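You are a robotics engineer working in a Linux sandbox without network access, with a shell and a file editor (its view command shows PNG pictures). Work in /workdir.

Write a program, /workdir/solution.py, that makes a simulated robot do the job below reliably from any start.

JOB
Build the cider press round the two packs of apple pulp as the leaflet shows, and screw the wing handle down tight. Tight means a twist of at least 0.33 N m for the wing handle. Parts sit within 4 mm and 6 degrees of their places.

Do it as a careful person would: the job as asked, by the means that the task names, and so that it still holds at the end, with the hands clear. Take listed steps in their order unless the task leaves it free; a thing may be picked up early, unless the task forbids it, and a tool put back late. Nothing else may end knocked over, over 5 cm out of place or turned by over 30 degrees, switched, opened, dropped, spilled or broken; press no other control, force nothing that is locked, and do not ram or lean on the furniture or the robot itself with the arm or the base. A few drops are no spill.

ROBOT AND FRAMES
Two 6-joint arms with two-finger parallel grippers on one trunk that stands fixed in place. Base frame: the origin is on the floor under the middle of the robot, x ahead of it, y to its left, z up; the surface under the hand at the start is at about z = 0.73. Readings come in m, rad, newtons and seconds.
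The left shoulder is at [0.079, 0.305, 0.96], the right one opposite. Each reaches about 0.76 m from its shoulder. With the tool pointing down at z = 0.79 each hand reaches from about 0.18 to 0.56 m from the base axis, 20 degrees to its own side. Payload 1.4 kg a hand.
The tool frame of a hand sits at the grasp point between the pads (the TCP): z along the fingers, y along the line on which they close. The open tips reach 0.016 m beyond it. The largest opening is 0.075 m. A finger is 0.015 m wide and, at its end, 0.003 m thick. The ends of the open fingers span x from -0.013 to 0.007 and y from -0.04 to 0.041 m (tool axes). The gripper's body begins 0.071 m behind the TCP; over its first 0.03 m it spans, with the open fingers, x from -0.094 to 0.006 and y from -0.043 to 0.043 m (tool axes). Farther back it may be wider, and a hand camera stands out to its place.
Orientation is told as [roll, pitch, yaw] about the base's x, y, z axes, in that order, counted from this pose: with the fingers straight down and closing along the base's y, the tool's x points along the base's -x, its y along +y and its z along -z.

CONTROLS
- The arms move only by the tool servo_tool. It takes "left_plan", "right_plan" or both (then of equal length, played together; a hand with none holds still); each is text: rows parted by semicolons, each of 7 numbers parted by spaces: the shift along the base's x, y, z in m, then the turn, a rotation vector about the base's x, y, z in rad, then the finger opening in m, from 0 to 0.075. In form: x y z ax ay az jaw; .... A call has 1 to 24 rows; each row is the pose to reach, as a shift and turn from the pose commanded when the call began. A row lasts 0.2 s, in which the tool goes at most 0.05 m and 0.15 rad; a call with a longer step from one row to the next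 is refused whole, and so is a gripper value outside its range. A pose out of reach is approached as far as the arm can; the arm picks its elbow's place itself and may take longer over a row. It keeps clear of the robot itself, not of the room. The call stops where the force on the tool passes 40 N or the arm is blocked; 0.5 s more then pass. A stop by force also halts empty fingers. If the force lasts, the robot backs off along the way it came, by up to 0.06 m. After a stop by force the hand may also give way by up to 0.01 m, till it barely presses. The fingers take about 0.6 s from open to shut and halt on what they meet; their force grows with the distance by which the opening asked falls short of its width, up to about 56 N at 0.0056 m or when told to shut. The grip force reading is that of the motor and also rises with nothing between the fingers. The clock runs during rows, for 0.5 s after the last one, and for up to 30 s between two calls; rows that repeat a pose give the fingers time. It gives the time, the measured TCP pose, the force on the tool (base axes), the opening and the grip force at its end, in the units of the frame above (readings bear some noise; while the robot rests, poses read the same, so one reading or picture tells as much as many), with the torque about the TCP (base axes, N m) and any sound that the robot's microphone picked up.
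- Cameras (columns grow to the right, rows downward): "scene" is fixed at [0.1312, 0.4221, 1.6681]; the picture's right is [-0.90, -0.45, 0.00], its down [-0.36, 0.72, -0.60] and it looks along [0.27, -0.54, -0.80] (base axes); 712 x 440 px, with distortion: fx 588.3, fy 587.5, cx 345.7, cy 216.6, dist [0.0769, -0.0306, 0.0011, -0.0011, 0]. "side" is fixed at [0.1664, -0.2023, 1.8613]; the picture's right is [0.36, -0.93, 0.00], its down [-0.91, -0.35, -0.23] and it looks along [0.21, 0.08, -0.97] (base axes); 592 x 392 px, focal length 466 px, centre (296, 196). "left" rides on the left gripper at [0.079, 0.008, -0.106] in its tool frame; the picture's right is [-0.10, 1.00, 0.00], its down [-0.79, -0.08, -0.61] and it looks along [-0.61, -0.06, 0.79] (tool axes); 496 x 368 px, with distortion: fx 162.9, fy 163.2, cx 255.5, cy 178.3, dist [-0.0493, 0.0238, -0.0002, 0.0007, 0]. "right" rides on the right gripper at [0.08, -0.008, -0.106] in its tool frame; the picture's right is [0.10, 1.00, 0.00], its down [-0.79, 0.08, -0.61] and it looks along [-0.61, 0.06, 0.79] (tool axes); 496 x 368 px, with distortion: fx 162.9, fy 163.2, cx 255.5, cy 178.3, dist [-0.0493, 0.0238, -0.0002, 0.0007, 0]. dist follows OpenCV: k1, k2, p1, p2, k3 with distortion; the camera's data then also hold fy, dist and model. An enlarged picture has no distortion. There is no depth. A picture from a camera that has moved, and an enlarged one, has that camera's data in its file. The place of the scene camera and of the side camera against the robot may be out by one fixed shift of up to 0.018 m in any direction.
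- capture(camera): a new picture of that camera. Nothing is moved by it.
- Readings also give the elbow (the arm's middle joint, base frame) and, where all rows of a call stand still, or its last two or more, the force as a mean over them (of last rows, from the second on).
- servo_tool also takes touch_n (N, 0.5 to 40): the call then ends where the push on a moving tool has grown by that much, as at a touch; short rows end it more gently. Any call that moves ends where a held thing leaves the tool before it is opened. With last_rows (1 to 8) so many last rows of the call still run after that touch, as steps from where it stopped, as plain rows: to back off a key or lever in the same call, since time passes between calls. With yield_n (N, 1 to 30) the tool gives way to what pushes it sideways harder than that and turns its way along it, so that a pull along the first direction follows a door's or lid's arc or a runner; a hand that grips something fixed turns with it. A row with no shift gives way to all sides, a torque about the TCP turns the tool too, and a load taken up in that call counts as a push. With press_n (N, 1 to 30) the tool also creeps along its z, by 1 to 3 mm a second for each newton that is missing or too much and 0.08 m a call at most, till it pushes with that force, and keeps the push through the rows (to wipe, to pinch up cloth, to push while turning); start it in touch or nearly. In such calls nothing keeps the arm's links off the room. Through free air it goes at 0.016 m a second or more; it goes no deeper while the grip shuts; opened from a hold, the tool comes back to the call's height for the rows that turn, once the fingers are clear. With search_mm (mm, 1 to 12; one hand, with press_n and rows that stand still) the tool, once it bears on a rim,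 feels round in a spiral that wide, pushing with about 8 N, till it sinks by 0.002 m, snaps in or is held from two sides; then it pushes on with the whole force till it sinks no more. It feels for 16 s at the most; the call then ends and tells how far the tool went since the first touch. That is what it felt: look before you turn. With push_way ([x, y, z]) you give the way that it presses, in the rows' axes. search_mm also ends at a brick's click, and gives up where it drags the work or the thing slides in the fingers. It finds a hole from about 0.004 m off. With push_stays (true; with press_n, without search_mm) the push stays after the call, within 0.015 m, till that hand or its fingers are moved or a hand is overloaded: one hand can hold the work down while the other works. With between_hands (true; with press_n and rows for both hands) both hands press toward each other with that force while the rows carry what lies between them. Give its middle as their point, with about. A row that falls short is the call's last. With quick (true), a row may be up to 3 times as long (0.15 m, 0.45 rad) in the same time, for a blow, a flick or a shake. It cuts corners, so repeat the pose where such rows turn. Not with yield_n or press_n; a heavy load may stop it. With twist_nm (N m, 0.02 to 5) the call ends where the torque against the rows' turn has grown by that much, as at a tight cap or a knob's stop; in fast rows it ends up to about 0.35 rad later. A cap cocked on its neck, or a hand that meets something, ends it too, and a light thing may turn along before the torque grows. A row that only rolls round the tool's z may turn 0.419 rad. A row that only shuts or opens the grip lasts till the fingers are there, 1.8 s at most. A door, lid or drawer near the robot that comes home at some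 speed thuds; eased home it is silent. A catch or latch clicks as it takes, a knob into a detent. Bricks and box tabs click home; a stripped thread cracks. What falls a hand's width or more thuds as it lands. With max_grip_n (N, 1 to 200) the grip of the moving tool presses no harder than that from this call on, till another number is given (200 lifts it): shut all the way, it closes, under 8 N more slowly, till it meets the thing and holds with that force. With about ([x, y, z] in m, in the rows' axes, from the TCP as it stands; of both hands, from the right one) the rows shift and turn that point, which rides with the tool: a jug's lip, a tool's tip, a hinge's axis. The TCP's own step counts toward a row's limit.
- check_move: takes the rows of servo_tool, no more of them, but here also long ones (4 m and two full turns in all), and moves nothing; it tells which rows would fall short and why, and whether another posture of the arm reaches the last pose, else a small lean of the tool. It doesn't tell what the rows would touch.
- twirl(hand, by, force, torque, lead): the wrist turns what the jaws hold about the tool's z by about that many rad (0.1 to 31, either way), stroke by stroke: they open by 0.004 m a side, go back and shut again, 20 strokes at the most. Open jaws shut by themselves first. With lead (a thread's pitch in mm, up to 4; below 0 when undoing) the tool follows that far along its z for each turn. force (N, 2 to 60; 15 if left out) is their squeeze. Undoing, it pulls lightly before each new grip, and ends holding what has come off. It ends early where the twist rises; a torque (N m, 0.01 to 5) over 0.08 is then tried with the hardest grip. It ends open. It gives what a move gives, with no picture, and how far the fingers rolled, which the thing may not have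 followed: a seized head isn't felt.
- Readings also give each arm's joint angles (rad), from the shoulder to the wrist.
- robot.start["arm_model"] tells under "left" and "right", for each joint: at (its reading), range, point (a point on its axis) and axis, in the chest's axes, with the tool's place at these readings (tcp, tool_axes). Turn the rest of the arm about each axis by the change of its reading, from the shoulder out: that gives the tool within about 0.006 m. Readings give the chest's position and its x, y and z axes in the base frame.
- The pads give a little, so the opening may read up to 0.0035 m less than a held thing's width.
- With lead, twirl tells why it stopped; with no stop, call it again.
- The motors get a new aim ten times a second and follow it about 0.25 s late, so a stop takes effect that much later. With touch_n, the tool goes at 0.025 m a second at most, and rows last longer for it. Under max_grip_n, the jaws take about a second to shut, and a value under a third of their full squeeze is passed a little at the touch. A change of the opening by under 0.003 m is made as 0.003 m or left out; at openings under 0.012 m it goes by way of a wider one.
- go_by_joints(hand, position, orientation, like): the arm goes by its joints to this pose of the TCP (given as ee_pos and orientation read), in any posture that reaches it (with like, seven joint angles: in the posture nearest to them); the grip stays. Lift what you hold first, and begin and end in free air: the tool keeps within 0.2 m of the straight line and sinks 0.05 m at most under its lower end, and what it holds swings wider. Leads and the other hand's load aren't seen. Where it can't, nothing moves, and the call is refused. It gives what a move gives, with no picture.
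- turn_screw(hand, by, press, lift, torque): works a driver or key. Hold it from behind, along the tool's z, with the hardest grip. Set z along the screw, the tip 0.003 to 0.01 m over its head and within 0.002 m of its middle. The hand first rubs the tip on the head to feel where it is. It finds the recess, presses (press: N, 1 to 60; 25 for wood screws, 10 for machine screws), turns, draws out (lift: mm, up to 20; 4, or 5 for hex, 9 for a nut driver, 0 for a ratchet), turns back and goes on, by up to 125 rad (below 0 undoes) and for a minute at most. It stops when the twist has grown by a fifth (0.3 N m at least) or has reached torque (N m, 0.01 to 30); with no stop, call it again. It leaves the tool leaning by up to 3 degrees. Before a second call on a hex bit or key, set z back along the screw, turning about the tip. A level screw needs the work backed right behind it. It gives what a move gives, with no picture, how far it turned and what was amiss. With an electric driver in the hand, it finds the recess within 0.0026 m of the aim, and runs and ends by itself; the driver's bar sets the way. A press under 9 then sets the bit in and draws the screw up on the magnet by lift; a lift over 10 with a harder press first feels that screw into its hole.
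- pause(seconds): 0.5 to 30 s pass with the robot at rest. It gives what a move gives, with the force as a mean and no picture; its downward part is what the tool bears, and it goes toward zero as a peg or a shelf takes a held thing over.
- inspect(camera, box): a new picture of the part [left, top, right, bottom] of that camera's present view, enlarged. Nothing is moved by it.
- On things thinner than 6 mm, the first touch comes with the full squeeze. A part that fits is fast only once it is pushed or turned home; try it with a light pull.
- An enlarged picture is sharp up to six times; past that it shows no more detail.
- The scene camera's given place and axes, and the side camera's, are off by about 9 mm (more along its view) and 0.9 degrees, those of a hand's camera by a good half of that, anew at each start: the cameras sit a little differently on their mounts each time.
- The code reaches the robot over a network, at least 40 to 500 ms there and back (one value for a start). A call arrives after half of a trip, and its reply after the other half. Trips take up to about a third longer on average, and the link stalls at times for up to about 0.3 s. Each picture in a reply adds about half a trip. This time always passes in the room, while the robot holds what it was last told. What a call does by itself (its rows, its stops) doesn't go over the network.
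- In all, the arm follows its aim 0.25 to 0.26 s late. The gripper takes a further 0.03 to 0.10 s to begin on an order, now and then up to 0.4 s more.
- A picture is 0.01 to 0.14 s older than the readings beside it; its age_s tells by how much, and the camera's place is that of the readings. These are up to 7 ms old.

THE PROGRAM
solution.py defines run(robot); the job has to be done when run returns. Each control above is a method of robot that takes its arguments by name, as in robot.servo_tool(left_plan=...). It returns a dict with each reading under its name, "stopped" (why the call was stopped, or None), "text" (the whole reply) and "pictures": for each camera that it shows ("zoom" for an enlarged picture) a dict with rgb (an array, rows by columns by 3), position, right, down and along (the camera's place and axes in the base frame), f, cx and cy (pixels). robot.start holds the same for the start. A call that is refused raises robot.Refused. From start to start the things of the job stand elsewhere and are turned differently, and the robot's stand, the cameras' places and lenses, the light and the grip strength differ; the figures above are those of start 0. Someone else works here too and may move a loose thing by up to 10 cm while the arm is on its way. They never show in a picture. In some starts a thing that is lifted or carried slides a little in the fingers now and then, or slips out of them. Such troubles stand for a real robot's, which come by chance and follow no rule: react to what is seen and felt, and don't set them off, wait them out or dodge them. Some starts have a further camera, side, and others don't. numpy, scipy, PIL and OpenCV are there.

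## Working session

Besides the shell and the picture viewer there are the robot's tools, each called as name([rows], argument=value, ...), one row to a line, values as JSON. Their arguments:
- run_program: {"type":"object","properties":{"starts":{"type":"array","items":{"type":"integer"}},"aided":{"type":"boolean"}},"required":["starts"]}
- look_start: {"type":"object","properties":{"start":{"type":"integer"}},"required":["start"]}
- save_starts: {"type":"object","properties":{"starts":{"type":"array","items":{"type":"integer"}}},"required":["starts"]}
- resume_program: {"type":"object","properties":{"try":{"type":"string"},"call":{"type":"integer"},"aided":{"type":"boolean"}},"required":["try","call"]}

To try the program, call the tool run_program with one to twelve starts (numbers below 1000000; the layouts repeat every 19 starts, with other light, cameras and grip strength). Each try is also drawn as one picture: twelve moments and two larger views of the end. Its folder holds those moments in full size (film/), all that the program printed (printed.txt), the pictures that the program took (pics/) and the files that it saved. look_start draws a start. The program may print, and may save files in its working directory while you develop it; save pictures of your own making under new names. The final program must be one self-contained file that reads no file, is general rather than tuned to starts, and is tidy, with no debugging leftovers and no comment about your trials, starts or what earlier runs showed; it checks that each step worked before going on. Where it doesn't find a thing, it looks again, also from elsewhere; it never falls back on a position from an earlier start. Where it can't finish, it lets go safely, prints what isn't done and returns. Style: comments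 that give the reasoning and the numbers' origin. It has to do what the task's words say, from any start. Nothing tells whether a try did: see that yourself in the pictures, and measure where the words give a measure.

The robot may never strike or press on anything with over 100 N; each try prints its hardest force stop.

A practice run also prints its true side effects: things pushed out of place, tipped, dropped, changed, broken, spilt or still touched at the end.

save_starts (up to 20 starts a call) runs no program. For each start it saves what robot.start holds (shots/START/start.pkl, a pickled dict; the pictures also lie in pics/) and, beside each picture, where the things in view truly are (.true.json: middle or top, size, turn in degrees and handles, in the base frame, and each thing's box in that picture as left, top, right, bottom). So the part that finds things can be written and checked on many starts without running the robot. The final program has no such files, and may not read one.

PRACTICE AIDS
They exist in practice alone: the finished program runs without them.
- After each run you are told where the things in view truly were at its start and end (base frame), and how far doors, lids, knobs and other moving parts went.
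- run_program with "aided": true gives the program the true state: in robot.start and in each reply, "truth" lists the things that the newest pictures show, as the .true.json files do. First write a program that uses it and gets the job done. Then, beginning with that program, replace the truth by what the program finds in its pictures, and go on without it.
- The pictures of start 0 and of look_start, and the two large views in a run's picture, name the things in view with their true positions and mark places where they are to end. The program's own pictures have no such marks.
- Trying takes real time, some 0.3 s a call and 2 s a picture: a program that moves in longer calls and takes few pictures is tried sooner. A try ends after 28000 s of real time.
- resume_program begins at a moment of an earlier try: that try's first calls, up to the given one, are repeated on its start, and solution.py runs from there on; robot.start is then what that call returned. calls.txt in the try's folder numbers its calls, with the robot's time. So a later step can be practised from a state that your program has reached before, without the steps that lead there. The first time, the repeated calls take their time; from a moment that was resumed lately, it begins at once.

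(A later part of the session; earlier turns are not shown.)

run_program(starts=[20,21,24,25,27,28,29,30,31,32])

```text
start 20: the program ran to its end; ended at 1283 s after 800 calls; force stops 0; side effects: none; picture: runs/027_start20/film.png
truly, at the start (base frame, m): press pan middle [0.422, -0.007, 0.838], turned -80.0 degrees; oak stave middle [0.565, 0.328, 0.796], turned -91.0 degrees; oak stave middle [0.564, 0.238, 0.796], turned -91.0 degrees; oak stave middle [0.51, 0.328, 0.796], turned -91.0 degrees; oak stave middle [0.509, 0.238, 0.796], turned -91.0 degrees; oak stave middle [0.455, 0.329, 0.796], turned -91.0 degrees; oak stave middle [0.454, 0.239, 0.796], turned -91.0 degrees; oak stave middle [0.4, 0.329, 0.796], turned -91.0 degrees; oak stave middle [0.399, 0.239, 0.796], turned -91.0 degrees; pack of apple pulp middle [0.327, 0.394, 0.786], turned 158.0 degrees; half round plate middle [0.398, -0.256, 0.757], turned -87.0 degrees; pack of apple pulp middle [0.324, 0.204, 0.786], turned 127.0 degrees; half round plate middle [0.405, -0.368, 0.757], turned -87.0 degrees; basket hoop middle [0.513, -0.275, 0.759], turned -87.0 degrees; bridge block middle [0.537, -0.387, 0.751], turned -87.0 degrees; thrust collar middle [0.297, -0.377, 0.745], turned -26.0 degrees
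truly, at the end (base frame, m): press pan middle [0.422, -0.007, 0.838], turned -80.0 degrees; oak stave middle [0.382, -0.038, 0.817], turned -57.0 degrees; oak stave middle [0.374, 0.009, 0.817], turned -102.0 degrees; oak stave middle [0.401, 0.047, 0.817], turned -148.0 degrees; oak stave middle [0.421, -0.065, 0.817], turned -12.0 degrees; oak stave middle [0.487, 0.029, 0.817], turned 123.0 degrees; oak stave middle [0.448, 0.055, 0.817], turned 168.0 degrees; oak stave middle [0.494, -0.018, 0.817], turned -102.0 degrees; oak stave middle [0.467, -0.056, 0.817], turned -147.0 degrees; pack of apple pulp middle [0.406, -0.006, 0.807], turned 100.0 degrees; half round plate middle [0.405, -0.01, 0.872], turned 99.0 degrees; pack of apple pulp middle [0.46, 0.002, 0.807], turned -80.0 degrees; half round plate middle [0.463, 0.0, 0.872], turned -81.0 degrees; basket hoop middle [0.436, -0.005, 0.881], turned -79.0 degrees; bridge block middle [0.435, -0.005, 0.903], turned -81.0 degrees; thrust collar middle [0.434, -0.004, 0.922], turned 153.0 degrees
done 798

start 21: the program ran to its end; ended at 1356 s after 926 calls; force stops 0; side effects: none; picture: runs/027_start21/film.png
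truly, at the start (base frame, m): press pan middle [0.496, -0.132, 0.838], turned -95.0 degrees; oak stave middle [0.617, 0.254, 0.796], turned -86.0 degrees; oak stave middle [0.624, 0.164, 0.796], turned -86.0 degrees; oak stave middle [0.562, 0.25, 0.796], turned -86.0 degrees; oak stave middle [0.569, 0.16, 0.796], turned -86.0 degrees; oak stave middle [0.507, 0.245, 0.796], turned -86.0 degrees; oak stave middle [0.514, 0.156, 0.796], turned -86.0 degrees; oak stave middle [0.453, 0.241, 0.796], turned -86.0 degrees; oak stave middle [0.459, 0.152, 0.796], turned -86.0 degrees; pack of apple pulp middle [0.403, 0.276, 0.786], turned 105.0 degrees; half round plate middle [0.456, -0.339, 0.757], turned -93.0 degrees; pack of apple pulp middle [0.406, 0.107, 0.786], turned -60.0 degrees; half round plate middle [0.45, -0.451, 0.757], turned -93.0 degrees; basket hoop middle [0.568, -0.372, 0.759], turned -93.0 degrees; bridge block middle [0.579, -0.486, 0.751], turned -93.0 degrees; thrust collar middle [0.377, -0.466, 0.746], turned -93.0 degrees
truly, at the end (base frame, m): press pan middle [0.496, -0.132, 0.838], turned -95.0 degrees; oak stave middle [0.449, -0.151, 0.817], turned -72.0 degrees; oak stave middle [0.563, -0.161, 0.817], turned -117.0 degrees; oak stave middle [0.453, -0.104, 0.817], turned -117.0 degrees; oak stave middle [0.527, -0.191, 0.817], turned -162.0 degrees; oak stave middle [0.566, -0.114, 0.817], turned -72.0 degrees; oak stave middle [0.49, -0.074, 0.817], turned 18.0 degrees; oak stave middle [0.48, -0.187, 0.817], turned -27.0 degrees; oak stave middle [0.536, -0.078, 0.817], turned 153.0 degrees; pack of apple pulp middle [0.482, -0.13, 0.807], turned 85.0 degrees; half round plate middle [0.478, -0.13, 0.872], turned 85.0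 degrees; pack of apple pulp middle [0.538, -0.135, 0.807], turned -95.0 degrees; half round plate middle [0.536, -0.135, 0.872], turned -95.0 degrees; basket hoop middle [0.509, -0.133, 0.881], turned -95.0 degrees; bridge block middle [0.509, -0.131, 0.903], turned -96.0 degrees; thrust collar middle [0.508, -0.132, 0.922], turned -72.0 degrees
done 924

start 24: the program ran to its end; ended at 465 s after 204 calls; force stops 0; side effects: none; picture: runs/027_start24/film.png
truly, at the start (base frame, m): press pan middle [0.461, -0.006, 0.838], turned -102.0 degrees; oak stave middle [0.617, 0.333, 0.796], turned -95.0 degrees; oak stave middle [0.609, 0.243, 0.796], turned -95.0 degrees; oak stave middle [0.562, 0.338, 0.796], turned -95.0 degrees; oak stave middle [0.555, 0.248, 0.796], turned -95.0 degrees; oak stave middle [0.507, 0.342, 0.796], turned -95.0 degrees; oak stave middle [0.5, 0.252, 0.796], turned -95.0 degrees; oak stave middle [0.452, 0.347, 0.796], turned -95.0 degrees; oak stave middle [0.445, 0.257, 0.796], turned -95.0 degrees; pack of apple pulp middle [0.386, 0.372, 0.786], turned -4.0 degrees; half round plate middle [0.442, -0.241, 0.757], turned -90.0 degrees; pack of apple pulp middle [0.363, 0.231, 0.786], turned 140.0 degrees; half round plate middle [0.442, -0.353, 0.757], turned -90.0 degrees; basket hoop middle [0.556, -0.267, 0.759], turned -90.0 degrees; bridge block middle [0.573, -0.38, 0.751], turned -90.0 degrees; thrust collar middle [0.371, -0.371, 0.746], turned -90.0 degrees
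truly, at the end (base frame, m): press pan middle [0.461, -0.006, 0.838], turned -102.0 degrees; oak stave middle [0.617, 0.333, 0.796], turned -95.0 degrees; oak stave middle [0.609, 0.243, 0.796], turned -95.0 degrees; oak stave middle [0.562, 0.338, 0.796], turned -95.0 degrees; oak stave middle [0.555, 0.248, 0.796], turned -95.0 degrees; oak stave middle [0.507, 0.342, 0.796], turned -95.0 degrees; oak stave middle [0.5, 0.252, 0.796], turned -95.0 degrees; oak stave middle [0.452, 0.347, 0.796], turned -95.0 degrees; oak stave middle [0.389, 0.341, 0.744], turned 177.0 degrees; pack of apple pulp middle [0.448, -0.004, 0.807], turned 81.0 degrees; half round plate middle [0.442, -0.241, 0.757], turned -90.0 degrees; pack of apple pulp middle [0.503, -0.014, 0.807], turned -102.0 degrees; half round plate middle [0.442, -0.353, 0.757], turned -90.0 degrees; basket hoop middle [0.556, -0.267, 0.759], turned -90.0 degrees; bridge block middle [0.573, -0.38, 0.751], turned -90.0 degrees; thrust collar middle [0.371, -0.371, 0.746], turned -90.0 degrees
gave up: no grip will bring a stave to its place 201

start 25: the program ran to its end; ended at 1265 s after 877 calls; force stops 0; side effects: none; picture: runs/027_start25/film.png
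truly, at the start (base frame, m): press pan middle [0.535, 0.204, 0.838], turned -91.0 degrees; oak stave middle [0.612, 0.536, 0.796], turned -88.0 degrees; oak stave middle [0.615, 0.446, 0.796], turned -88.0 degrees; oak stave middle [0.557, 0.534, 0.796], turned -88.0 degrees; oak stave middle [0.56, 0.444, 0.796], turned -88.0 degrees; oak stave middle [0.502, 0.532, 0.796], turned -88.0 degrees; oak stave middle [0.505, 0.442, 0.796], turned -88.0 degrees; oak stave middle [0.447, 0.53, 0.796], turned -88.0 degrees; oak stave middle [0.45, 0.44, 0.796], turned -88.0 degrees; pack of apple pulp middle [0.385, 0.539, 0.786], turned -88.0 degrees; half round plate middle [0.449, -0.051, 0.757], turned -90.0 degrees; pack of apple pulp middle [0.369, 0.384, 0.786], turned -123.0 degrees; half round plate middle [0.449, -0.163, 0.757], turned -90.0 degrees; basket hoop middle [0.563, -0.077, 0.759], turned -90.0 degrees; bridge block middle [0.58, -0.19, 0.751], turned -90.0 degrees; thrust collar middle [0.353, -0.116, 0.746], turned -153.0 degrees
truly, at the end (base frame, m): press pan middle [0.535, 0.203, 0.838], turned -91.0 degrees; oak stave middle [0.49, 0.181, 0.817], turned 111.0 degrees; oak stave middle [0.569, 0.146, 0.817], turned -159.0 degrees; oak stave middle [0.603, 0.178, 0.817], turned -114.0 degrees; oak stave middle [0.491, 0.228, 0.817], turned -114.0 degrees; oak stave middle [0.572, 0.259, 0.817], turned 156.0 degrees; oak stave middle [0.522, 0.147, 0.817], turned 156.0 degrees; oak stave middle [0.525, 0.26, 0.817], turned -159.0 degrees; oak stave middle [0.604, 0.225, 0.817], turned 111.0 degrees; pack of apple pulp middle [0.521, 0.205, 0.807], turned 88.0 degrees; half round plate middle [0.517, 0.205, 0.872], turned 88.0 degrees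; pack of apple pulp middle [0.575, 0.204, 0.807], turned -90.0 degrees; half round plate middle [0.576, 0.205, 0.872], turned -92.0 degrees; basket hoop middle [0.546, 0.202, 0.881], turned -91.0 degrees; bridge block middle [0.547, 0.204, 0.903], turned -91.0 degrees; thrust collar middle [0.547, 0.204, 0.922], turned -21.0 degrees
done 874

start 27: the program ran to its end; ended at 904 s after 572 calls; force stops 0; side effects: none; picture: runs/027_start27/film.png
truly, at the start (base frame, m): press pan middle [0.503, -0.207, 0.838], turned -82.0 degrees; oak stave middle [0.613, 0.119, 0.796], turned -91.0 degrees; oak stave middle [0.611, 0.029, 0.796], turned -91.0 degrees; oak stave middle [0.558, 0.12, 0.796], turned -91.0 degrees; oak stave middle [0.556, 0.03, 0.796], turned -91.0 degrees; oak stave middle [0.503, 0.121, 0.796], turned -91.0 degrees; oak stave middle [0.501, 0.031, 0.796], turned -91.0 degrees; oak stave middle [0.448, 0.122, 0.796], turned -91.0 degrees; oak stave middle [0.446, 0.032, 0.796], turned -91.0 degrees; pack of apple pulp middle [0.377, 0.069, 0.786], turned 108.0 degrees; half round plate middle [0.441, -0.436, 0.757], turned -81.0 degrees; pack of apple pulp middle [0.385, -0.037, 0.786], turned -173.0 degrees; half round plate middle [0.459, -0.546, 0.757], turned -81.0 degrees; basket hoop middle [0.558, -0.444, 0.759], turned -81.0 degrees; bridge block middle [0.592, -0.552, 0.751], turned -81.0 degrees; thrust collar middle [0.385, -0.602, 0.746], turned 65.0 degrees
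truly, at the end (base frame, m): press pan middle [0.503, -0.207, 0.838], turned -82.0 degrees; oak stave middle [0.463, -0.236, 0.817], turned -60.0 degrees; oak stave middle [0.456, -0.19, 0.817], turned -104.0 degrees; oak stave middle [0.5, -0.265, 0.817], turned 166.0 degrees; oak stave middle [0.575, -0.22, 0.817], turned -104.0 degrees; oak stave middle [0.53, -0.145, 0.817], turned -14.0 degrees; oak stave middle [0.483, -0.152, 0.817], turned -149.0 degrees; oak stave middle [0.568, -0.173, 0.817], turned -59.0 degrees; oak stave middle [0.547, -0.257, 0.817], turned -149.0 degrees; pack of apple pulp middle [0.489, -0.21, 0.807], turned 98.0 degrees; half round plate middle [0.441, -0.436, 0.757], turned -81.0 degrees; pack of apple pulp middle [0.546, -0.2, 0.807], turned -82.0 degrees; half round plate middle [0.543, -0.199, 0.872], turned -81.0 degrees; basket hoop middle [0.515, -0.204, 0.881], turned -82.0 degrees; bridge block middle [0.592, -0.552, 0.751], turned -81.0 degrees; thrust collar middle [0.385, -0.602, 0.746], turned 65.0 degrees
gave up: a plate could not be fitted 569

start 28: the program ran to its end; ended at 1177 s after 813 calls; force stops 0; side effects: none; picture: runs/027_start28/film.png
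truly, at the start (base frame, m): press pan middle [0.506, 0.109, 0.838], turned -93.0 degrees; oak stave middle [0.614, 0.438, 0.796], turned -87.0 degrees; oak stave middle [0.618, 0.348, 0.796], turned -87.0 degrees; oak stave middle [0.559, 0.435, 0.796], turned -87.0 degrees; oak stave middle [0.563, 0.345, 0.796], turned -87.0 degrees; oak stave middle [0.504, 0.433, 0.796], turned -87.0 degrees; oak stave middle [0.508, 0.343, 0.796], turned -87.0 degrees; oak stave middle [0.449, 0.43, 0.796], turned -87.0 degrees; oak stave middle [0.453, 0.34, 0.796], turned -87.0 degrees; pack of apple pulp middle [0.351, 0.485, 0.786], turned -126.0 degrees; half round plate middle [0.451, -0.128, 0.757], turned -89.0 degrees; pack of apple pulp middle [0.393, 0.326, 0.786], turned -87.0 degrees; half round plate middle [0.413, -0.287, 0.757], turned -97.0 degrees; basket hoop middle [0.565, -0.152, 0.759], turned -89.0 degrees; bridge block middle [0.584, -0.265, 0.751], turned -89.0 degrees; thrust collar middle [0.339, -0.273, 0.743], turned -9.0 degrees
truly, at the end (base frame, m): press pan middle [0.506, 0.109, 0.838], turned -93.0 degrees; oak stave middle [0.463, 0.135, 0.817], turned -116.0 degrees; oak stave middle [0.498, 0.167, 0.817], turned -161.0 degrees; oak stave middle [0.573, 0.082, 0.817], turned -116.0 degrees; oak stave middle [0.46, 0.089, 0.817], turned 109.0 degrees; oak stave middle [0.491, 0.053, 0.817], turned 154.0 degrees; oak stave middle [0.576, 0.129, 0.817], turned 110.0 degrees; oak stave middle [0.538, 0.051, 0.817], turned -161.0 degrees; oak stave middle [0.545, 0.164, 0.817], turned -26.0 degrees; pack of apple pulp middle [0.49, 0.11, 0.807], turned 87.0 degrees; half round plate middle [0.547, 0.107, 0.872], turned -94.0 degrees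; pack of apple pulp middle [0.547, 0.108, 0.807], turned -94.0 degrees; half round plate middle [0.49, 0.114, 0.872], turned 86.0 degrees; basket hoop middle [0.518, 0.108, 0.881], turned -93.0 degrees; bridge block middle [0.519, 0.108, 0.903], turned -95.0 degrees; thrust collar middle [0.519, 0.11, 0.922], turned 43.0 degrees
done 810

start 29: the program ran to its end; ended at 231 s after 105 calls; force stops 0; side effects: none; picture: runs/027_start29/film.png
truly, at the start (base frame, m): press pan middle [0.534, -0.251, 0.838], turned -89.0 degrees; oak stave middle [0.624, 0.149, 0.796], turned -89.0 degrees; oak stave middle [0.625, 0.059, 0.796], turned -89.0 degrees; oak stave middle [0.569, 0.149, 0.796], turned -89.0 degrees; oak stave middle [0.57, 0.059, 0.796], turned -89.0 degrees; oak stave middle [0.514, 0.148, 0.796], turned -89.0 degrees; oak stave middle [0.515, 0.058, 0.796], turned -89.0 degrees; oak stave middle [0.459, 0.148, 0.796], turned -89.0 degrees; oak stave middle [0.46, 0.058, 0.796], turned -89.0 degrees; pack of apple pulp middle [0.386, 0.176, 0.786], turned 121.0 degrees; half round plate middle [0.435, -0.444, 0.757], turned -88.0 degrees; pack of apple pulp middle [0.392, -0.022, 0.785], turned 57.0 degrees; half round plate middle [0.426, -0.597, 0.757], turned -91.0 degrees; basket hoop middle [0.55, -0.465, 0.759], turned -88.0 degrees; bridge block middle [0.572, -0.578, 0.751], turned -88.0 degrees; thrust collar middle [0.342, -0.579, 0.746], turned 110.0 degrees
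truly, at the end (base frame, m): press pan middle [0.534, -0.251, 0.838], turned -89.0 degrees; oak stave middle [0.624, 0.15, 0.796], turned -89.0 degrees; oak stave middle [0.625, 0.06, 0.796], turned -89.0 degrees; oak stave middle [0.569, 0.149, 0.796], turned -89.0 degrees; oak stave middle [0.57, 0.059, 0.796], turned -89.0 degrees; oak stave middle [0.514, 0.149, 0.796], turned -89.0 degrees; oak stave middle [0.516, 0.061, 0.796], turned -89.0 degrees; oak stave middle [0.459, 0.148, 0.796], turned -89.0 degrees; oak stave middle [0.46, 0.058, 0.796], turned -89.0 degrees; pack of apple pulp middle [0.386, 0.176, 0.786], turned 121.0 degrees; half round plate middle [0.435, -0.444, 0.757], turned -88.0 degrees; pack of apple pulp middle [0.509, -0.038, 0.753], turned -70.0 degrees; half round plate middle [0.426, -0.597, 0.757], turned -91.0 degrees; basket hoop middle [0.55, -0.465, 0.759], turned -88.0 degrees; bridge block middle [0.572, -0.578, 0.751], turned -88.0 degrees; thrust collar middle [0.342, -0.579, 0.746], turned 110.0 degrees
gave up: no grip will bring a pack to its place 103

start 30: the program ran to its end; ended at 636 s after 385 calls; force stops 0; side effects: none; picture: runs/027_start30/film.png
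truly, at the start (base frame, m): press pan middle [0.532, -0.026, 0.838], turned -82.0 degrees; oak stave middle [0.623, 0.345, 0.796], turned -88.0 degrees; oak stave middle [0.627, 0.255, 0.796], turned -88.0 degrees; oak stave middle [0.568, 0.342, 0.796], turned -88.0 degrees; oak stave middle [0.572, 0.253, 0.796], turned -88.0 degrees; oak stave middle [0.513, 0.34, 0.796], turned -88.0 degrees; oak stave middle [0.517, 0.25, 0.796], turned -88.0 degrees; oak stave middle [0.458, 0.338, 0.796], turned -88.0 degrees; oak stave middle [0.462, 0.248, 0.796], turned -88.0 degrees; pack of apple pulp middle [0.367, 0.344, 0.786], turned 176.0 degrees; half round plate middle [0.461, -0.225, 0.757], turned -91.0 degrees; pack of apple pulp middle [0.38, 0.192, 0.786], turned -15.0 degrees; half round plate middle [0.46, -0.337, 0.757], turned -91.0 degrees; basket hoop middle [0.575, -0.252, 0.759], turned -91.0 degrees; bridge block middle [0.59, -0.365, 0.751], turned -91.0 degrees; thrust collar middle [0.397, -0.401, 0.744], turned -81.0 degrees
truly, at the end (base frame, m): press pan middle [0.532, -0.026, 0.838], turned -82.0 degrees; oak stave middle [0.624, 0.345, 0.796], turned -87.0 degrees; oak stave middle [0.392, 0.228, 0.744], turned -48.0 degrees; oak stave middle [0.569, 0.343, 0.796], turned -87.0 degrees; oak stave middle [0.573, 0.253, 0.796], turned -87.0 degrees; oak stave middle [0.485, -0.009, 0.817], turned -105.0 degrees; oak stave middle [0.529, -0.084, 0.817], turned -14.0 degrees; oak stave middle [0.56, 0.035, 0.817], turned 166.0 degrees; oak stave middle [0.604, -0.041, 0.817], turned -105.0 degrees; pack of apple pulp middle [0.517, -0.029, 0.807], turned 101.0 degrees; half round plate middle [0.461, -0.225, 0.757], turned -91.0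 degrees; pack of apple pulp middle [0.573, -0.022, 0.807], turned -82.0 degrees; half round plate middle [0.46, -0.337, 0.757], turned -91.0 degrees; basket hoop middle [0.575, -0.252, 0.759], turned -91.0 degrees; bridge block middle [0.59, -0.365, 0.751], turned -91.0 degrees; thrust collar middle [0.397, -0.401, 0.744], turned -81.0 degrees
gave up: no grip will bring a stave to its place 382

start 31: the program ran to its end; ended at 772 s after 528 calls; force stops 0; side effects: press hoop is still touched; picture: runs/027_start31/film.png
truly, at the start (base frame, m): press pan middle [0.443, 0.144, 0.838], turned -90.0 degrees; oak stave middle [0.563, 0.474, 0.796], turned -91.0 degrees; oak stave middle [0.561, 0.384, 0.796], turned -91.0 degrees; oak stave middle [0.508, 0.474, 0.796], turned -91.0 degrees; oak stave middle [0.506, 0.384, 0.796], turned -91.0 degrees; oak stave middle [0.453, 0.475, 0.796], turned -91.0 degrees; oak stave middle [0.451, 0.385, 0.796], turned -91.0 degrees; oak stave middle [0.398, 0.476, 0.796], turned -91.0 degrees; oak stave middle [0.396, 0.386, 0.796], turned -91.0 degrees; pack of apple pulp middle [0.321, 0.492, 0.786], turned 88.0 degrees; half round plate middle [0.401, -0.083, 0.757], turned -91.0 degrees; pack of apple pulp middle [0.305, 0.322, 0.786], turned 134.0 degrees; half round plate middle [0.399, -0.195, 0.757], turned -91.0 degrees; basket hoop middle [0.514, -0.111, 0.759], turned -91.0 degrees; bridge block middle [0.529, -0.225, 0.751], turned -91.0 degrees; thrust collar middle [0.318, -0.128, 0.746], turned 92.0 degrees
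truly, at the end (base frame, m): press pan middle [0.443, 0.144, 0.838], turned -90.0 degrees; oak stave middle [0.48, 0.2, 0.817], turned 157.0 degrees; oak stave middle [0.512, 0.12, 0.817], turned -113.0 degrees; oak stave middle [0.399, 0.121, 0.817], turned 112.0 degrees; oak stave middle [0.513, 0.167, 0.817], turned 112.0 degrees; oak stave middle [0.479, 0.087, 0.817], turned -158.0 degrees; oak stave middle [0.432, 0.201, 0.817], turned 22.0 degrees; oak stave middle [0.432, 0.087, 0.817], turned 157.0 degrees; oak stave middle [0.399, 0.168, 0.817], turned -112.0 degrees; pack of apple pulp middle [0.429, 0.144, 0.807], turned 89.0 degrees; half round plate middle [0.401, -0.083, 0.757], turned -91.0 degrees; pack of apple pulp middle [0.486, 0.144, 0.807], turned -91.0 degrees; half round plate middle [0.399, -0.195, 0.757], turned -91.0 degrees; basket hoop middle [0.455, 0.142, 0.908], turned -90.0 degrees; bridge block middle [0.529, -0.225, 0.751], turned -91.0 degrees; thrust collar middle [0.318, -0.128, 0.746], turned 92.0 degrees
gave up: no free place to set the hoop down 527

start 32: the program ran to its end; ended at 1144 s after 793 calls; force stops 0; side effects: none; picture: runs/027_start32/film.png
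truly, at the start (base frame, m): press pan middle [0.502, 0.196, 0.838], turned -92.0 degrees; oak stave middle [0.63, 0.54, 0.796], turned -89.0 degrees; oak stave middle [0.631, 0.45, 0.796], turned -89.0 degrees; oak stave middle [0.575, 0.539, 0.796], turned -89.0 degrees; oak stave middle [0.576, 0.449, 0.796], turned -89.0 degrees; oak stave middle [0.52, 0.538, 0.796], turned -89.0 degrees; oak stave middle [0.521, 0.448, 0.796], turned -89.0 degrees; oak stave middle [0.465, 0.537, 0.796], turned -89.0 degrees; oak stave middle [0.466, 0.447, 0.796], turned -89.0 degrees; pack of apple pulp middle [0.392, 0.55, 0.786], turned 93.0 degrees; half round plate middle [0.468, -0.033, 0.757], turned -89.0 degrees; pack of apple pulp middle [0.406, 0.435, 0.786], turned -89.0 degrees; half round plate middle [0.442, -0.201, 0.757], turned 162.0 degrees; basket hoop middle [0.582, -0.058, 0.759], turned -89.0 degrees; bridge block middle [0.6, -0.171, 0.751], turned -89.0 degrees; thrust collar middle [0.388, -0.113, 0.746], turned -164.0 degrees
truly, at the end (base frame, m): press pan middle [0.502, 0.196, 0.838], turned -92.0 degrees; oak stave middle [0.572, 0.217, 0.817], turned 110.0 degrees; oak stave middle [0.459, 0.221, 0.817], turned -115.0 degrees; oak stave middle [0.493, 0.253, 0.817], turned -160.0 degrees; oak stave middle [0.457, 0.174, 0.817], turned 110.0 degrees; oak stave middle [0.536, 0.138, 0.817], turned -160.0 degrees; oak stave middle [0.54, 0.252, 0.817], turned -25.0 degrees; oak stave middle [0.57, 0.17, 0.817], turned -115.0 degrees; oak stave middle [0.489, 0.14, 0.817], turned 155.0 degrees; pack of apple pulp middle [0.487, 0.198, 0.807], turned 87.0 degrees; half round plate middle [0.544, 0.194, 0.872], turned -92.0 degrees; pack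 of apple pulp middle [0.545, 0.196, 0.807], turned -93.0 degrees; half round plate middle [0.486, 0.194, 0.872], turned 87.0 degrees; basket hoop middle [0.513, 0.194, 0.881], turned -91.0 degrees; bridge block middle [0.515, 0.195, 0.903], turned -92.0 degrees; thrust collar middle [0.516, 0.196, 0.922], turned -64.0 degrees
done 790
```

```bash
cd /workdir
for s in 20 21 25 28 32; do echo "== $s"; W=150 ./lg 027_start$s 'WING|twist|TROUBLE|>>' | cut -c1-110; done
```

```text
== 20
695 WING started [  1.6   1.  209.1] stroke 89.45
704 WING at [ -0.1  -0.1 209.2] yaw -3 tilt 0.2 gap 11.2 pan [432.8  -5.1] 10.42
704 WING round right [38.32 28.  ]
723 WING cranked, stopped False expect yaw -105
727 WING at [ -0.1  -0.  202.2] yaw 57 tilt 0.4 gap 4.2 pan [432.8  -5.2] 10.29
727 WING round right [38.32 28.  ]
747 WING cranked, stopped True expect yaw -90
751 WING at [  0.   -0.1 197.9] yaw -99 tilt 0.2 gap -0.1 pan [432.8  -5.2] 10.23
763 twist 0.2 asked 0.30 felt 0.09 F [-0.8  0.9  0. ] M [0.02 0.08 0.09] gap 29.5
764 twist 0.7 asked 0.45 felt 0.07 F [-1.8  1.2  1.5] M [-0.18  0.06  0.08] gap 29.5
765 twist 1.1 asked 0.60 felt 0.15 F [-0.7 -0.3  1.2] M [-0.09  0.02  0.15] gap 29.5
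766 twist 2.3 asked 0.75 felt 0.11 F [-0.5  1.2  0.4] M [-0.17  0.15  0.12] gap 29.5
767 twist 2.9 asked 0.78 felt 0.09 F [-1.5  2.4  1.4] M [-0.33  0.03  0.11] gap 29.5
768 twist 4.1 asked 0.93 felt 0.17 F [-2.8  1.8  1.7] M [-0.37  0.04  0.19] gap 29.5
769 twist 5.2 asked 0.78 felt 0.24 F [-1.1  0.9  0.4] M [-0.21  0.03  0.25] gap 29.5
770 twist 6.4 asked 0.78 felt 0.22 F [-2.7  0.4 -0.1] M [-0.22 -0.01  0.23] gap 29.5
771 twist 7.6 asked 0.78 felt 0.24 F [-2.8  2.4  0.6] M [-0.19 -0.02  0.26] gap 29.5
772 twist 8.6 asked 0.78 felt 0.28 F [-2.9  1.4  0.7] M [-0.17  0.01  0.29] gap 29.5
773 twist 9.7 asked 0.78 felt 0.26 F [-1.3  1.5  0.8] M [-0.12 -0.05  0.27] gap 29.5
774 twist 10.8 asked 0.78 felt 0.34 F [-1.2 -0.3  0.8] M [-0.1  -0.04  0.34] gap 29.5
775 twist 12.1 asked 0.78 felt 0.28 F [-0.7  1.   0. ] M [-0.23 -0.06  0.29] gap 29.5
776 twist 13.3 asked 0.78 felt 0.22 F [-2.3  0.9  1.1] M [-0.19 -0.01  0.23] gap 29.5
777 twist 14.5 asked 0.78 felt 0.29 F [-0.5 -0.3  0. ] M [-0.18  0.01  0.29] gap 29.5
778 twist 15.8 asked 0.78 felt 0.27 F [ 1.2 -0.8 -0.6] M [-0.07  0.06  0.26] gap 29.5
779 twist 17.4 asked 0.78 felt 0.22 F [-0.5  0.5 -0.3] M [-0.28  0.07  0.22] gap 29.3
780 twist 19.0 asked 0.78 felt 0.14 F [-1.   1.7  0.8] M [-0.28  0.12  0.15] gap 29.3
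781 twist 20.6 asked 0.78 felt 0.16 F [0.1 1.3 0.8] M [-0.24  0.06  0.17] gap 29.2
782 twist 22.1 asked 0.78 felt 0.07 F [-0.7  2.9  0.9] M [-0.31  0.07  0.09] gap 29.2
783 twist 23.8 asked 0.78 felt 0.08 F [-0.3  2.2 -0.4] M [-0.21  0.02  0.09] gap 29.0
784 twist 25.0 asked 0.78 felt 0.39 F [-0.9  0.6  0.4] M [0.06 0.21 0.39] gap 29.0
785 twist 25.9 asked 0.78 felt 0.35 F [-1.7  0.5  1.4] M [-0.18 -0.08  0.35] gap 29.0
786 twist 27.2 asked 0.93 felt 0.37 F [-2.   0.8  0.7] M [-0.2   0.02  0.37] gap 29.0
787 twist 27.8 asked 0.78 felt 0.45 F [-0.8  0.2  2. ] M [0.05 0.3  0.45] gap 29.0
788 twist 29.1 asked 0.93 felt 0.52 F [ 0.5 -0.8  0. ] M [-0.16 -0.04  0.52] gap 29.0
789 twist 29.6 asked 0.78 felt 0.54 F [ 0.3 -0.3  0.7] M [0.13 0.34 0.54] gap 29.0
790 twist 30.4 asked 0.93 felt 0.55 F [ 0.4 -0.5  0.5] M [-0.01  0.3   0.55] gap 29.0
791 twist 31.3 asked 1.08 felt 0.66 F [ 1.5 -1.6  0.4] M [-0.04  0.22  0.65] gap 29.0
794 WING tight True
798 WING at [  0.   -0.1 197.8] yaw 65 tilt 0.3 gap -0.2 pan [432.8  -5.3] 10.2
== 21
256 TROUBLE no free way for the right arm held True gap 41.2 at [0.453 0.242 0.828] t 414.6
266 TROUBLE over: same moved [  6.3 -97.7 -33.1] up [ 0. -0.  1.]
341 TROUBLE the stave won't go home held True gap 10.0 at [ 0.478 -0.186  0.836] t 544.9
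350 TROUBLE over: same moved [-19.3 331.8 -40.8] up [-0. -0.  1.]
826 WING started [  0.3  -0.3 209.7] stroke 89.77
835 WING at [ -0.3   0.1 208.9] yaw 57 tilt 0.2 gap 11.0 pan [ 507.2 -131.5] -4.51
835 WING round right [20.66 28.  ]
852 WING cranked, stopped False expect yaw -54
856 WING at [ -0.3   0.1 201.8] yaw -54 tilt 0.2 gap 4.0 pan [ 507.2 -131.5] -4.51
856 WING round right [20.66 28.  ]
876 WING cranked, stopped True expect yaw 142
880 WING at [ -0.1  -0.  197.7] yaw 135 tilt 0.1 gap -0.3 pan [ 507.2 -131.5] -4.52
892 twist 0.3 asked 0.30 felt 0.13 F [-0.1 -0.5 -0.2] M [-0.12 -0.07  0.13] gap 29.6
893 twist 0.5 asked 0.45 felt 0.16 F [ 0.3 -0.5  1.2] M [-0.14 -0.1   0.16] gap 29.6
894 twist 0.9 asked 0.60 felt 0.20 F [1.5 0.9 1.2] M [-0.13 -0.05  0.19] gap 29.6
895 twist 1.6 asked 0.75 felt 0.18 F [-0.8  0.2 -0.2] M [-0.16 -0.29  0.19] gap 29.6
896 twist 2.6 asked 0.90 felt 0.19 F [-1.6 -0.7  1.3] M [-0.13 -0.32  0.2 ] gap 29.6
897 twist 4.1 asked 1.05 felt 0.19 F [-2.3  0.5  0.7] M [-0.19 -0.32  0.21] gap 29.6
898 twist 5.3 asked 0.78 felt 0.03 F [-3.7  1.7  2.6] M [-0.33 -0.23  0.06] gap 29.6
899 twist 6.0 asked 0.78 felt 0.21 F [-0.9  0.8  0.9] M [-0.17 -0.14  0.22] gap 29.6
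900 twist 7.6 asked 0.93 felt 0.20 F [-0.4  1.9 -0.2] M [-0.18 -0.12  0.21] gap 29.4
901 twist 9.0 asked 0.78 felt 0.15 F [-0.7  0.7  0.4] M [-0.14 -0.19  0.16] gap 29.2
902 twist 10.2 asked 0.78 felt 0.13 F [-1.9  0.4  1.5] M [-0.27 -0.19  0.14] gap 29.2
903 twist 11.0 asked 0.78 felt 0.16 F [-1.3  0.   0.2] M [-0.18 -0.08  0.17] gap 29.2
904 twist 12.3 asked 0.93 felt 0.14 F [-2.6  1.2  0. ] M [-0.31 -0.19  0.16] gap 29.2
905 twist 13.4 asked 0.78 felt 0.08 F [-3.7  1.1  0.6] M [-0.26 -0.26  0.1 ] gap 29.2
906 twist 14.5 asked 0.78 felt 0.02 F [-2.6  0.6  0.6] M [-0.23 -0.23  0.04] gap 29.0
907 twist 15.5 asked 0.78 felt 0.07 F [-2.9  0.   0.3] M [-0.23 -0.3   0.09] gap 28.8
908 twist 16.3 asked 0.93 felt 0.28 F [-4.1 -1.1  1.5] M [-0.16 -0.37  0.3 ] gap 28.8
909 twist 17.6 asked 1.08 felt 0.31 F [-2.3  0.8  0.2] M [-0.16 -0.48  0.33] gap 28.8
910 twist 18.1 asked 0.78 felt 0.35 F [0.  0.6 1.7] M [-0.16 -0.1   0.35] gap 28.8
911 twist 19.1 asked 0.93 felt 0.37 F [-0.3  1.9  0.1] M [-0.09 -0.4   0.38] gap 28.8
912 twist 20.3 asked 1.08 felt 0.43 F [0.6 0.7 0.2] M [-0.09 -0.46  0.43] gap 28.8
913 twist 20.6 asked 0.78 felt 0.49 F [-0.5 -0.3  1. ] M [-0.14  0.04  0.49] gap 28.8
914 twist 21.4 asked 0.93 felt 0.50 F [-0.1 -0.4  2.4] M [-0.23  0.03  0.5 ] gap 28.8
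915 twist 22.2 asked 1.08 felt 0.52 F [-1.4  0.2  1.7] M [-0.3   0.08  0.53] gap 28.8
916 twist 23.4 asked 1.20 felt 0.55 F [-1.6  0.4  0.6] M [-0.17 -0.41  0.56] gap 28.8
917 twist 23.9 asked 0.78 felt 0.62 F [ 0.  -1.9  0.8] M [-0.1  -0.01  0.61] gap 28.8
920 WING tight True
924 WING at [ -0.1  -0.  197.6] yaw 124 tilt 0.2 gap -0.6 pan [ 507.1 -131.5] -4.54
== 25
486    >> servo_tool stopped in row 9 (left hand): the held thing left the tool; the commanded pose is now the
486 TROUBLE the left arm was stopped: stopped in row 9 (left hand): the held thing left the tool; the commande
500 TROUBLE over: found anew moved [ -3.7   4.  -34.6] up [-0.  0.  1.]
772 WING started [  0.6   0.  209.9] stroke 90.31
781 WING at [  0.   -0.  209.5] yaw 9 tilt 0.6 gap 10.6 pan [550.8 198.1] -1.35
781 WING round left [-11.73  36.  ]
799 WING cranked, stopped False expect yaw -89
803 WING at [  0.2  -0.  202.6] yaw -89 tilt 0.3 gap 3.4 pan [550.7 198.1] -1.38
803 WING round left [-11.73  36.  ]
826 WING cranked, stopped True expect yaw 89
830 WING at [  0.2   0.  198.3] yaw 88 tilt 0.3 gap -0.9 pan [550.7 198.1] -1.41
841 twist 0.2 asked 0.30 felt 0.11 F [-3.5  0.6  0.6] M [-0.04 -0.15  0.11] gap 29.4
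842 twist 0.6 asked 0.45 felt 0.22 F [-2.3  0.3  0.4] M [-0.19 -0.14  0.22] gap 29.4
843 twist 1.3 asked 0.60 felt 0.22 F [-4.2  0.9  0.8] M [-0.22 -0.24  0.24] gap 29.4
844 twist 2.4 asked 0.75 felt 0.26 F [-6.4  1.   1.5] M [-0.24 -0.24  0.28] gap 29.4
845 twist 3.3 asked 0.78 felt 0.25 F [-3.6  1.3  0.6] M [-0.27 -0.16  0.27] gap 29.4
846 twist 4.6 asked 0.93 felt 0.31 F [-2.   1.7  0.4] M [-0.27 -0.15  0.32] gap 29.4
847 twist 5.3 asked 0.78 felt 0.30 F [-2.8  0.7  2.5] M [-0.16 -0.1   0.31] gap 29.4
848 twist 6.5 asked 0.93 felt 0.34 F [-1.5  1.   1.1] M [-0.14  0.11  0.35] gap 29.4
849 twist 7.7 asked 0.78 felt 0.23 F [-2.4  1.   2. ] M [-0.23 -0.02  0.24] gap 29.4
850 twist 9.0 asked 0.78 felt 0.23 F [-1.5  1.   1.3] M [-0.03  0.01  0.24] gap 29.4
851 twist 10.8 asked 0.78 felt 0.24 F [-0.2 -0.2 -0.7] M [-0.06  0.11  0.24] gap 29.4
852 twist 12.4 asked 0.78 felt 0.22 F [0.9 1.1 0. ] M [-0.1   0.12  0.22] gap 29.4
853 twist 14.5 asked 0.78 felt 0.12 F [ 0.1  1.4 -1. ] M [-0.2   0.01  0.12] gap 29.0
854 twist 16.3 asked 0.78 felt 0.17 F [-0.5  0.7 -0.4] M [-0.14 -0.07  0.17] gap 29.0
855 twist 17.9 asked 0.78 felt 0.21 F [ 2.3  0.5 -1.3] M [0.02 0.14 0.21] gap 28.7
856 twist 18.8 asked 0.78 felt 0.31 F [-1.6 -0.2 -0.2] M [-0.03 -0.02  0.31] gap 28.7
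857 twist 19.9 asked 0.93 felt 0.36 F [-0.3 -0.9 -0.1] M [-0.04  0.21  0.36] gap 28.7
858 twist 20.4 asked 0.78 felt 0.47 F [-0.9 -0.6 -0.1] M [0.12 0.42 0.47] gap 28.7
859 twist 21.5 asked 0.93 felt 0.49 F [-0.9 -0.2 -0.3] M [0.05 0.24 0.49] gap 28.7
860 twist 21.8 asked 0.78 felt 0.50 F [ 2.6 -0.2  0. ] M [0.2  0.57 0.5 ] gap 28.7
861 twist 22.6 asked 0.93 felt 0.56 F [ 0.7 -1.4 -0.9] M [0.18 0.56 0.55] gap 28.7
862 twist 23.7 asked 1.08 felt 0.55 F [ 0.2 -1.   0.1] M [0.16 0.54 0.55] gap 28.7
863 twist 24.0 asked 0.78 felt 0.55 F [ 0.2 -0.7  0.4] M [0.22 0.51 0.55] gap 28.7
864 twist 24.8 asked 0.93 felt 0.55 F [-0.8 -0.9 -0.9] M [-0.02  0.04  0.55] gap 28.7
865 twist 26.0 asked 1.08 felt 0.65 F [-1.3 -0.7  0.2] M [0.27 0.48 0.65] gap 28.7
866 twist 26.3 asked 0.78 felt 0.59 F [-0.7 -1.3  0.6] M [0.15 0.15 0.59] gap 28.7
867 twist 26.9 asked 0.93 felt 0.66 F [ 0.4 -2.4  0. ] M [0.28 0.42 0.65] gap 28.7
870 WING tight True
874 WING at [  0.6  -0.2 198.1] yaw 76 tilt 0.3 gap -1.1 pan [550.6 198.2] -1.39
== 28
662 TROUBLE the wing is not where it was held False gap 52.5 at [ 0.382 -0.139  0.753] t 975.8
665 TROUBLE over: same moved [-0.8  1.  -1.1] up [0.11 0.01 0.99]
694 WING started [  1.1   0.7 209.9] stroke 91.1
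704 WING at [ -0.1  -0.1 209.8] yaw -3 tilt 0.3 gap 10.4 pan [517.9 116.4] -2.86
704 WING round left [-21.86  32.  ]
721 WING cranked, stopped False expect yaw -104
725 WING at [  0.1   0.  202.7] yaw -103 tilt 0.4 gap 3.2 pan [517.9 116.4] -2.83
725 WING round left [-21.85  32.  ]
750 WING cranked, stopped True expect yaw 70
754 WING at [  0.2   0.  198.1] yaw 73 tilt 0.2 gap -1.4 pan [517.9 116.3] -2.85
767 twist 0.3 asked 0.30 felt 0.21 F [-2.   1.1  0.5] M [-0.14  0.05  0.22] gap 29.2
768 twist 0.6 asked 0.45 felt 0.25 F [-2.6  0.7  1.1] M [-0.26 -0.02  0.26] gap 29.2
769 twist 1.5 asked 0.60 felt 0.29 F [-2.4  0.4  1.5] M [-0.25 -0.01  0.3 ] gap 29.2
770 twist 2.5 asked 0.75 felt 0.34 F [-3.2  0.5  2.2] M [-0.28  0.02  0.35] gap 29.2
771 twist 3.3 asked 0.78 felt 0.28 F [-3.3  1.9  1.3] M [-0.28  0.02  0.3 ] gap 29.2
772 twist 4.4 asked 0.93 felt 0.30 F [-3.8  1.5  1.3] M [-0.33 -0.02  0.32] gap 29.2
773 twist 5.1 asked 0.78 felt 0.29 F [-2.6  1.3  0.7] M [-0.19 -0.02  0.3 ] gap 29.2
774 twist 6.3 asked 0.93 felt 0.24 F [-0.2  1.2  1.8] M [-0.3   0.09  0.25] gap 29.4
775 twist 6.9 asked 0.78 felt 0.35 F [-1.   0.9 -0.3] M [-0.21  0.08  0.36] gap 29.4
776 twist 8.2 asked 0.93 felt 0.41 F [-2.5  1.8  2.9] M [-0.28  0.25  0.42] gap 29.4
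777 twist 9.1 asked 0.78 felt 0.37 F [-1.7  0.5  2.9] M [-0.07  0.21  0.38] gap 29.4
778 twist 10.3 asked 0.93 felt 0.33 F [-1.1  1.5  0.5] M [-0.23  0.26  0.34] gap 29.4
779 twist 11.3 asked 0.78 felt 0.20 F [-0.2  1.8  0.8] M [-0.2   0.15  0.21] gap 29.4
780 twist 13.0 asked 0.93 felt 0.23 F [-0.6  2.7  0. ] M [-0.31  0.19  0.24] gap 29.4
781 twist 14.1 asked 0.78 felt 0.08 F [-0.2  2.   0.2] M [-0.32  0.11  0.09] gap 29.4
782 twist 15.2 asked 0.78 felt 0.21 F [-0.1  1.1  0.9] M [-0.28  0.17  0.22] gap 29.4
783 twist 16.4 asked 0.78 felt 0.22 F [0.4 1.7 0.4] M [-0.22  0.28  0.23] gap 29.4
784 twist 17.7 asked 0.78 felt 0.39 F [-0.2  0.9  0.2] M [-0.12 -0.05  0.39] gap 29.4
785 twist 19.0 asked 0.78 felt 0.20 F [0.3 0.5 0.7] M [-0.17  0.26  0.2 ] gap 29.4
786 twist 20.2 asked 0.78 felt 0.03 F [3.8 0.5 0.9] M [-0.18  0.33  0.03] gap 29.4
787 twist 21.4 asked 0.78 felt 0.28 F [ 1.4  0.5 -0.5] M [-0.29  0.19  0.28] gap 29.4
788 twist 22.5 asked 0.78 felt 0.14 F [ 2.  -0.2 -1.3] M [-0.29  0.21  0.14] gap 29.4
789 twist 23.7 asked 0.78 felt 0.07 F [ 2.4  1.2 -1.4] M [-0.3   0.36  0.07] gap 29.6
790 twist 24.8 asked 0.78 felt 0.29 F [ 1.  -0.8 -2.1] M [-0.3   0.09  0.29] gap 29.6
791 twist 25.9 asked 0.78 felt 0.19 F [2.5 0.1 0. ] M [-0.33  0.32  0.19] gap 29.6
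792 twist 27.3 asked 0.78 felt -0.01 F [1.3 2.4 0.5] M [-0.27  0.26  0.  ] gap 29.6
793 twist 28.4 asked 0.78 felt 0.01 F [2.1 1.  0.9] M [-0.19  0.42  0.01] gap 29.6
794 twist 29.5 asked 0.78 felt 0.05 F [ 2.  -0.4 -0.2] M [-0.18  0.33  0.05] gap 29.6
795 twist 30.6 asked 0.78 felt -0.02 F [ 3.9  0.1 -1.2] M [-0.4   0.22 -0.02] gap 29.6
796 twist 31.9 asked 0.78 felt -0.16 F [ 3.4  0.5 -1.4] M [-0.47  0.41 -0.16] gap 29.6
797 twist 33.3 asked 0.78 felt -0.15 F [ 2.4  1.1 -0.9] M [-0.46  0.22 -0.15] gap 29.4
798 twist 34.6 asked 0.78 felt -0.16 F [3.  1.1 0.2] M [-0.42  0.42 -0.15] gap 29.4
799 twist 36.0 asked 0.78 felt -0.02 F [1.4 1.4 0.7] M [-0.39  0.29 -0.01] gap 29.4
800 twist 37.8 asked 0.78 felt -0.16 F [ 0.8  1.6 -0.5] M [-0.34  0.22 -0.15] gap 29.2
801 twist 39.6 asked 0.78 felt 0.03 F [ 4.8 -1.4 -1.4] M [-0.32  0.38  0.02] gap 29.0
802 twist 40.5 asked 0.78 felt 0.06 F [ 2.  -0.8  0. ] M [0.11 0.54 0.06] gap 29.0
803 twist 41.2 asked 0.93 felt 1.00 F [ 1.6 -2.8 -4.9] M [-0.25 -0.04  0.99] gap 29.0
806 WING tight True
810 WING at [ -0.   -0.2 198.2] yaw 56 tilt 0.6 gap -1.2 pan [517.9 116.3] -2.85
== 32
411 TROUBLE the stave is not where it was held False gap 64.1 at [0.627 0.549 0.795] t 612.3
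425 TROUBLE over: found anew moved [-18.6 -10.6   2.7] up [ 0.02 -0.01  1.  ]
680 WING started [  0.4  -0.1 208.3] stroke 89.54
690 WING at [  0.1   0.  209.2] yaw 28 tilt 0.4 gap 10.5 pan [514.5 202.6] -1.7
690 WING round left [-12.09  24.  ]
708 WING cranked, stopped False expect yaw -84
712 WING at [  0.1  -0.  202.3] yaw -88 tilt 0.2 gap 3.2 pan [514.5 202.6] -1.69
712 WING round left [-12.08  24.  ]
736 WING cranked, stopped True expect yaw 119
740 WING at [  0.1   0.1 198.1] yaw 107 tilt 0.5 gap -1.1 pan [514.6 202.6] -1.68
752 twist 0.5 asked 0.30 felt 0.12 F [-0.1 -0.7  2.1] M [0.07 0.14 0.12] gap 29.6
753 twist 0.8 asked 0.45 felt 0.07 F [-0.6 -0.3  0.3] M [-0.05 -0.03  0.07] gap 29.6
754 twist 1.6 asked 0.60 felt 0.19 F [ 0.2 -0.3  0. ] M [-0.13 -0.04  0.19] gap 29.6
755 twist 2.7 asked 0.75 felt 0.21 F [-0.3  1.3 -0.1] M [-0.16 -0.06  0.22] gap 29.6
756 twist 4.0 asked 0.78 felt 0.23 F [ 1.  -0.6  0.6] M [-0.17  0.    0.22] gap 29.6
757 twist 5.2 asked 0.78 felt 0.21 F [-0.1  0.   0.1] M [-0.07 -0.01  0.21] gap 29.6
758 twist 6.3 asked 0.78 felt 0.23 F [-0.8 -0.4  0.1] M [-0.13  0.03  0.23] gap 29.6
759 twist 7.2 asked 0.78 felt 0.18 F [-1.4  0.   0.7] M [-0.19 -0.05  0.19] gap 29.6
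760 twist 9.0 asked 0.93 felt 0.22 F [0.6 0.4 0.5] M [-0.16 -0.02  0.22] gap 29.6
761 twist 10.2 asked 0.78 felt 0.23 F [0.7 0.6 0.5] M [-0.13 -0.02  0.23] gap 29.5
762 twist 11.5 asked 0.78 felt 0.16 F [-0.5  0.  -0.4] M [-0.11 -0.04  0.16] gap 29.5
763 twist 12.7 asked 0.78 felt 0.25 F [1.3 0.4 0.2] M [-0.13  0.01  0.25] gap 29.4
764 twist 14.1 asked 0.78 felt 0.06 F [ 2.1  1.  -0.5] M [-0.13  0.05  0.06] gap 29.4
765 twist 15.5 asked 0.78 felt 0.18 F [1.1 0.7 0.4] M [-0.17 -0.08  0.18] gap 29.3
766 twist 17.0 asked 0.78 felt 0.11 F [-0.4  0.8  1.2] M [-0.18 -0.06  0.12] gap 29.3
767 twist 18.5 asked 0.78 felt 0.04 F [ 2.7  1.6 -0.6] M [-0.13 -0.02  0.04] gap 29.2
768 twist 20.2 asked 0.78 felt 0.02 F [ 0.   1.8 -0.4] M [-0.12 -0.03  0.03] gap 29.2
769 twist 21.8 asked 0.78 felt 0.14 F [0.6 1.4 0.1] M [-0.2   0.    0.15] gap 28.9
770 twist 23.0 asked 0.78 felt -0.00 F [ 1.7  1.5 -1. ] M [-0.18 -0.06  0.  ] gap 28.9
771 twist 24.0 asked 0.78 felt 0.15 F [ 1.5  0.4 -0.7] M [-0.1   0.06  0.15] gap 28.9
772 twist 25.2 asked 0.78 felt 0.22 F [0.4 1.  0.7] M [-0.17 -0.01  0.22] gap 28.9
773 twist 26.3 asked 0.78 felt 0.06 F [-1.   1.9  0.7] M [-0.14  0.11  0.07] gap 28.9
774 twist 27.1 asked 0.78 felt 0.28 F [-1.3  1.   1. ] M [-0.11  0.2   0.29] gap 28.9
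775 twist 28.8 asked 0.93 felt 0.00 F [ 3.4  1.6 -1.5] M [-0.22  0.03  0.  ] gap 28.9
776 twist 30.0 asked 0.78 felt -0.02 F [ 2.   1.5 -1.5] M [-0.18 -0.12 -0.02] gap 28.9
777 twist 31.3 asked 0.78 felt 0.21 F [ 3.9 -0.1  0.1] M [-0.17  0.13  0.2 ] gap 28.9
778 twist 32.4 asked 0.78 felt 0.24 F [ 2.9 -0.3 -1.5] M [-0.17  0.16  0.23] gap 28.9
779 twist 33.3 asked 0.78 felt -0.08 F [ 3.5  1.4 -2.3] M [-0.2  -0.04 -0.08] gap 28.9
780 twist 34.5 asked 0.93 felt -0.16 F [4.8 1.1 1.1] M [-0.18  0.16 -0.16] gap 28.9
781 twist 35.4 asked 0.78 felt 0.21 F [ 2.4  0.1 -1.8] M [-0.12  0.14  0.21] gap 28.9
782 twist 36.4 asked 0.93 felt 0.56 F [ 3.6 -0.6 -1.2] M [0.   0.27 0.55] gap 28.9
783 twist 37.1 asked 0.78 felt 0.68 F [ 5.6 -1.9 -3.1] M [-0.01 -0.07  0.66] gap 28.9
786 WING tight True
790 WING at [  0.2   0.  197.9] yaw 85 tilt 0.1 gap -1.3 pan [514.6 202.6] -1.7
```

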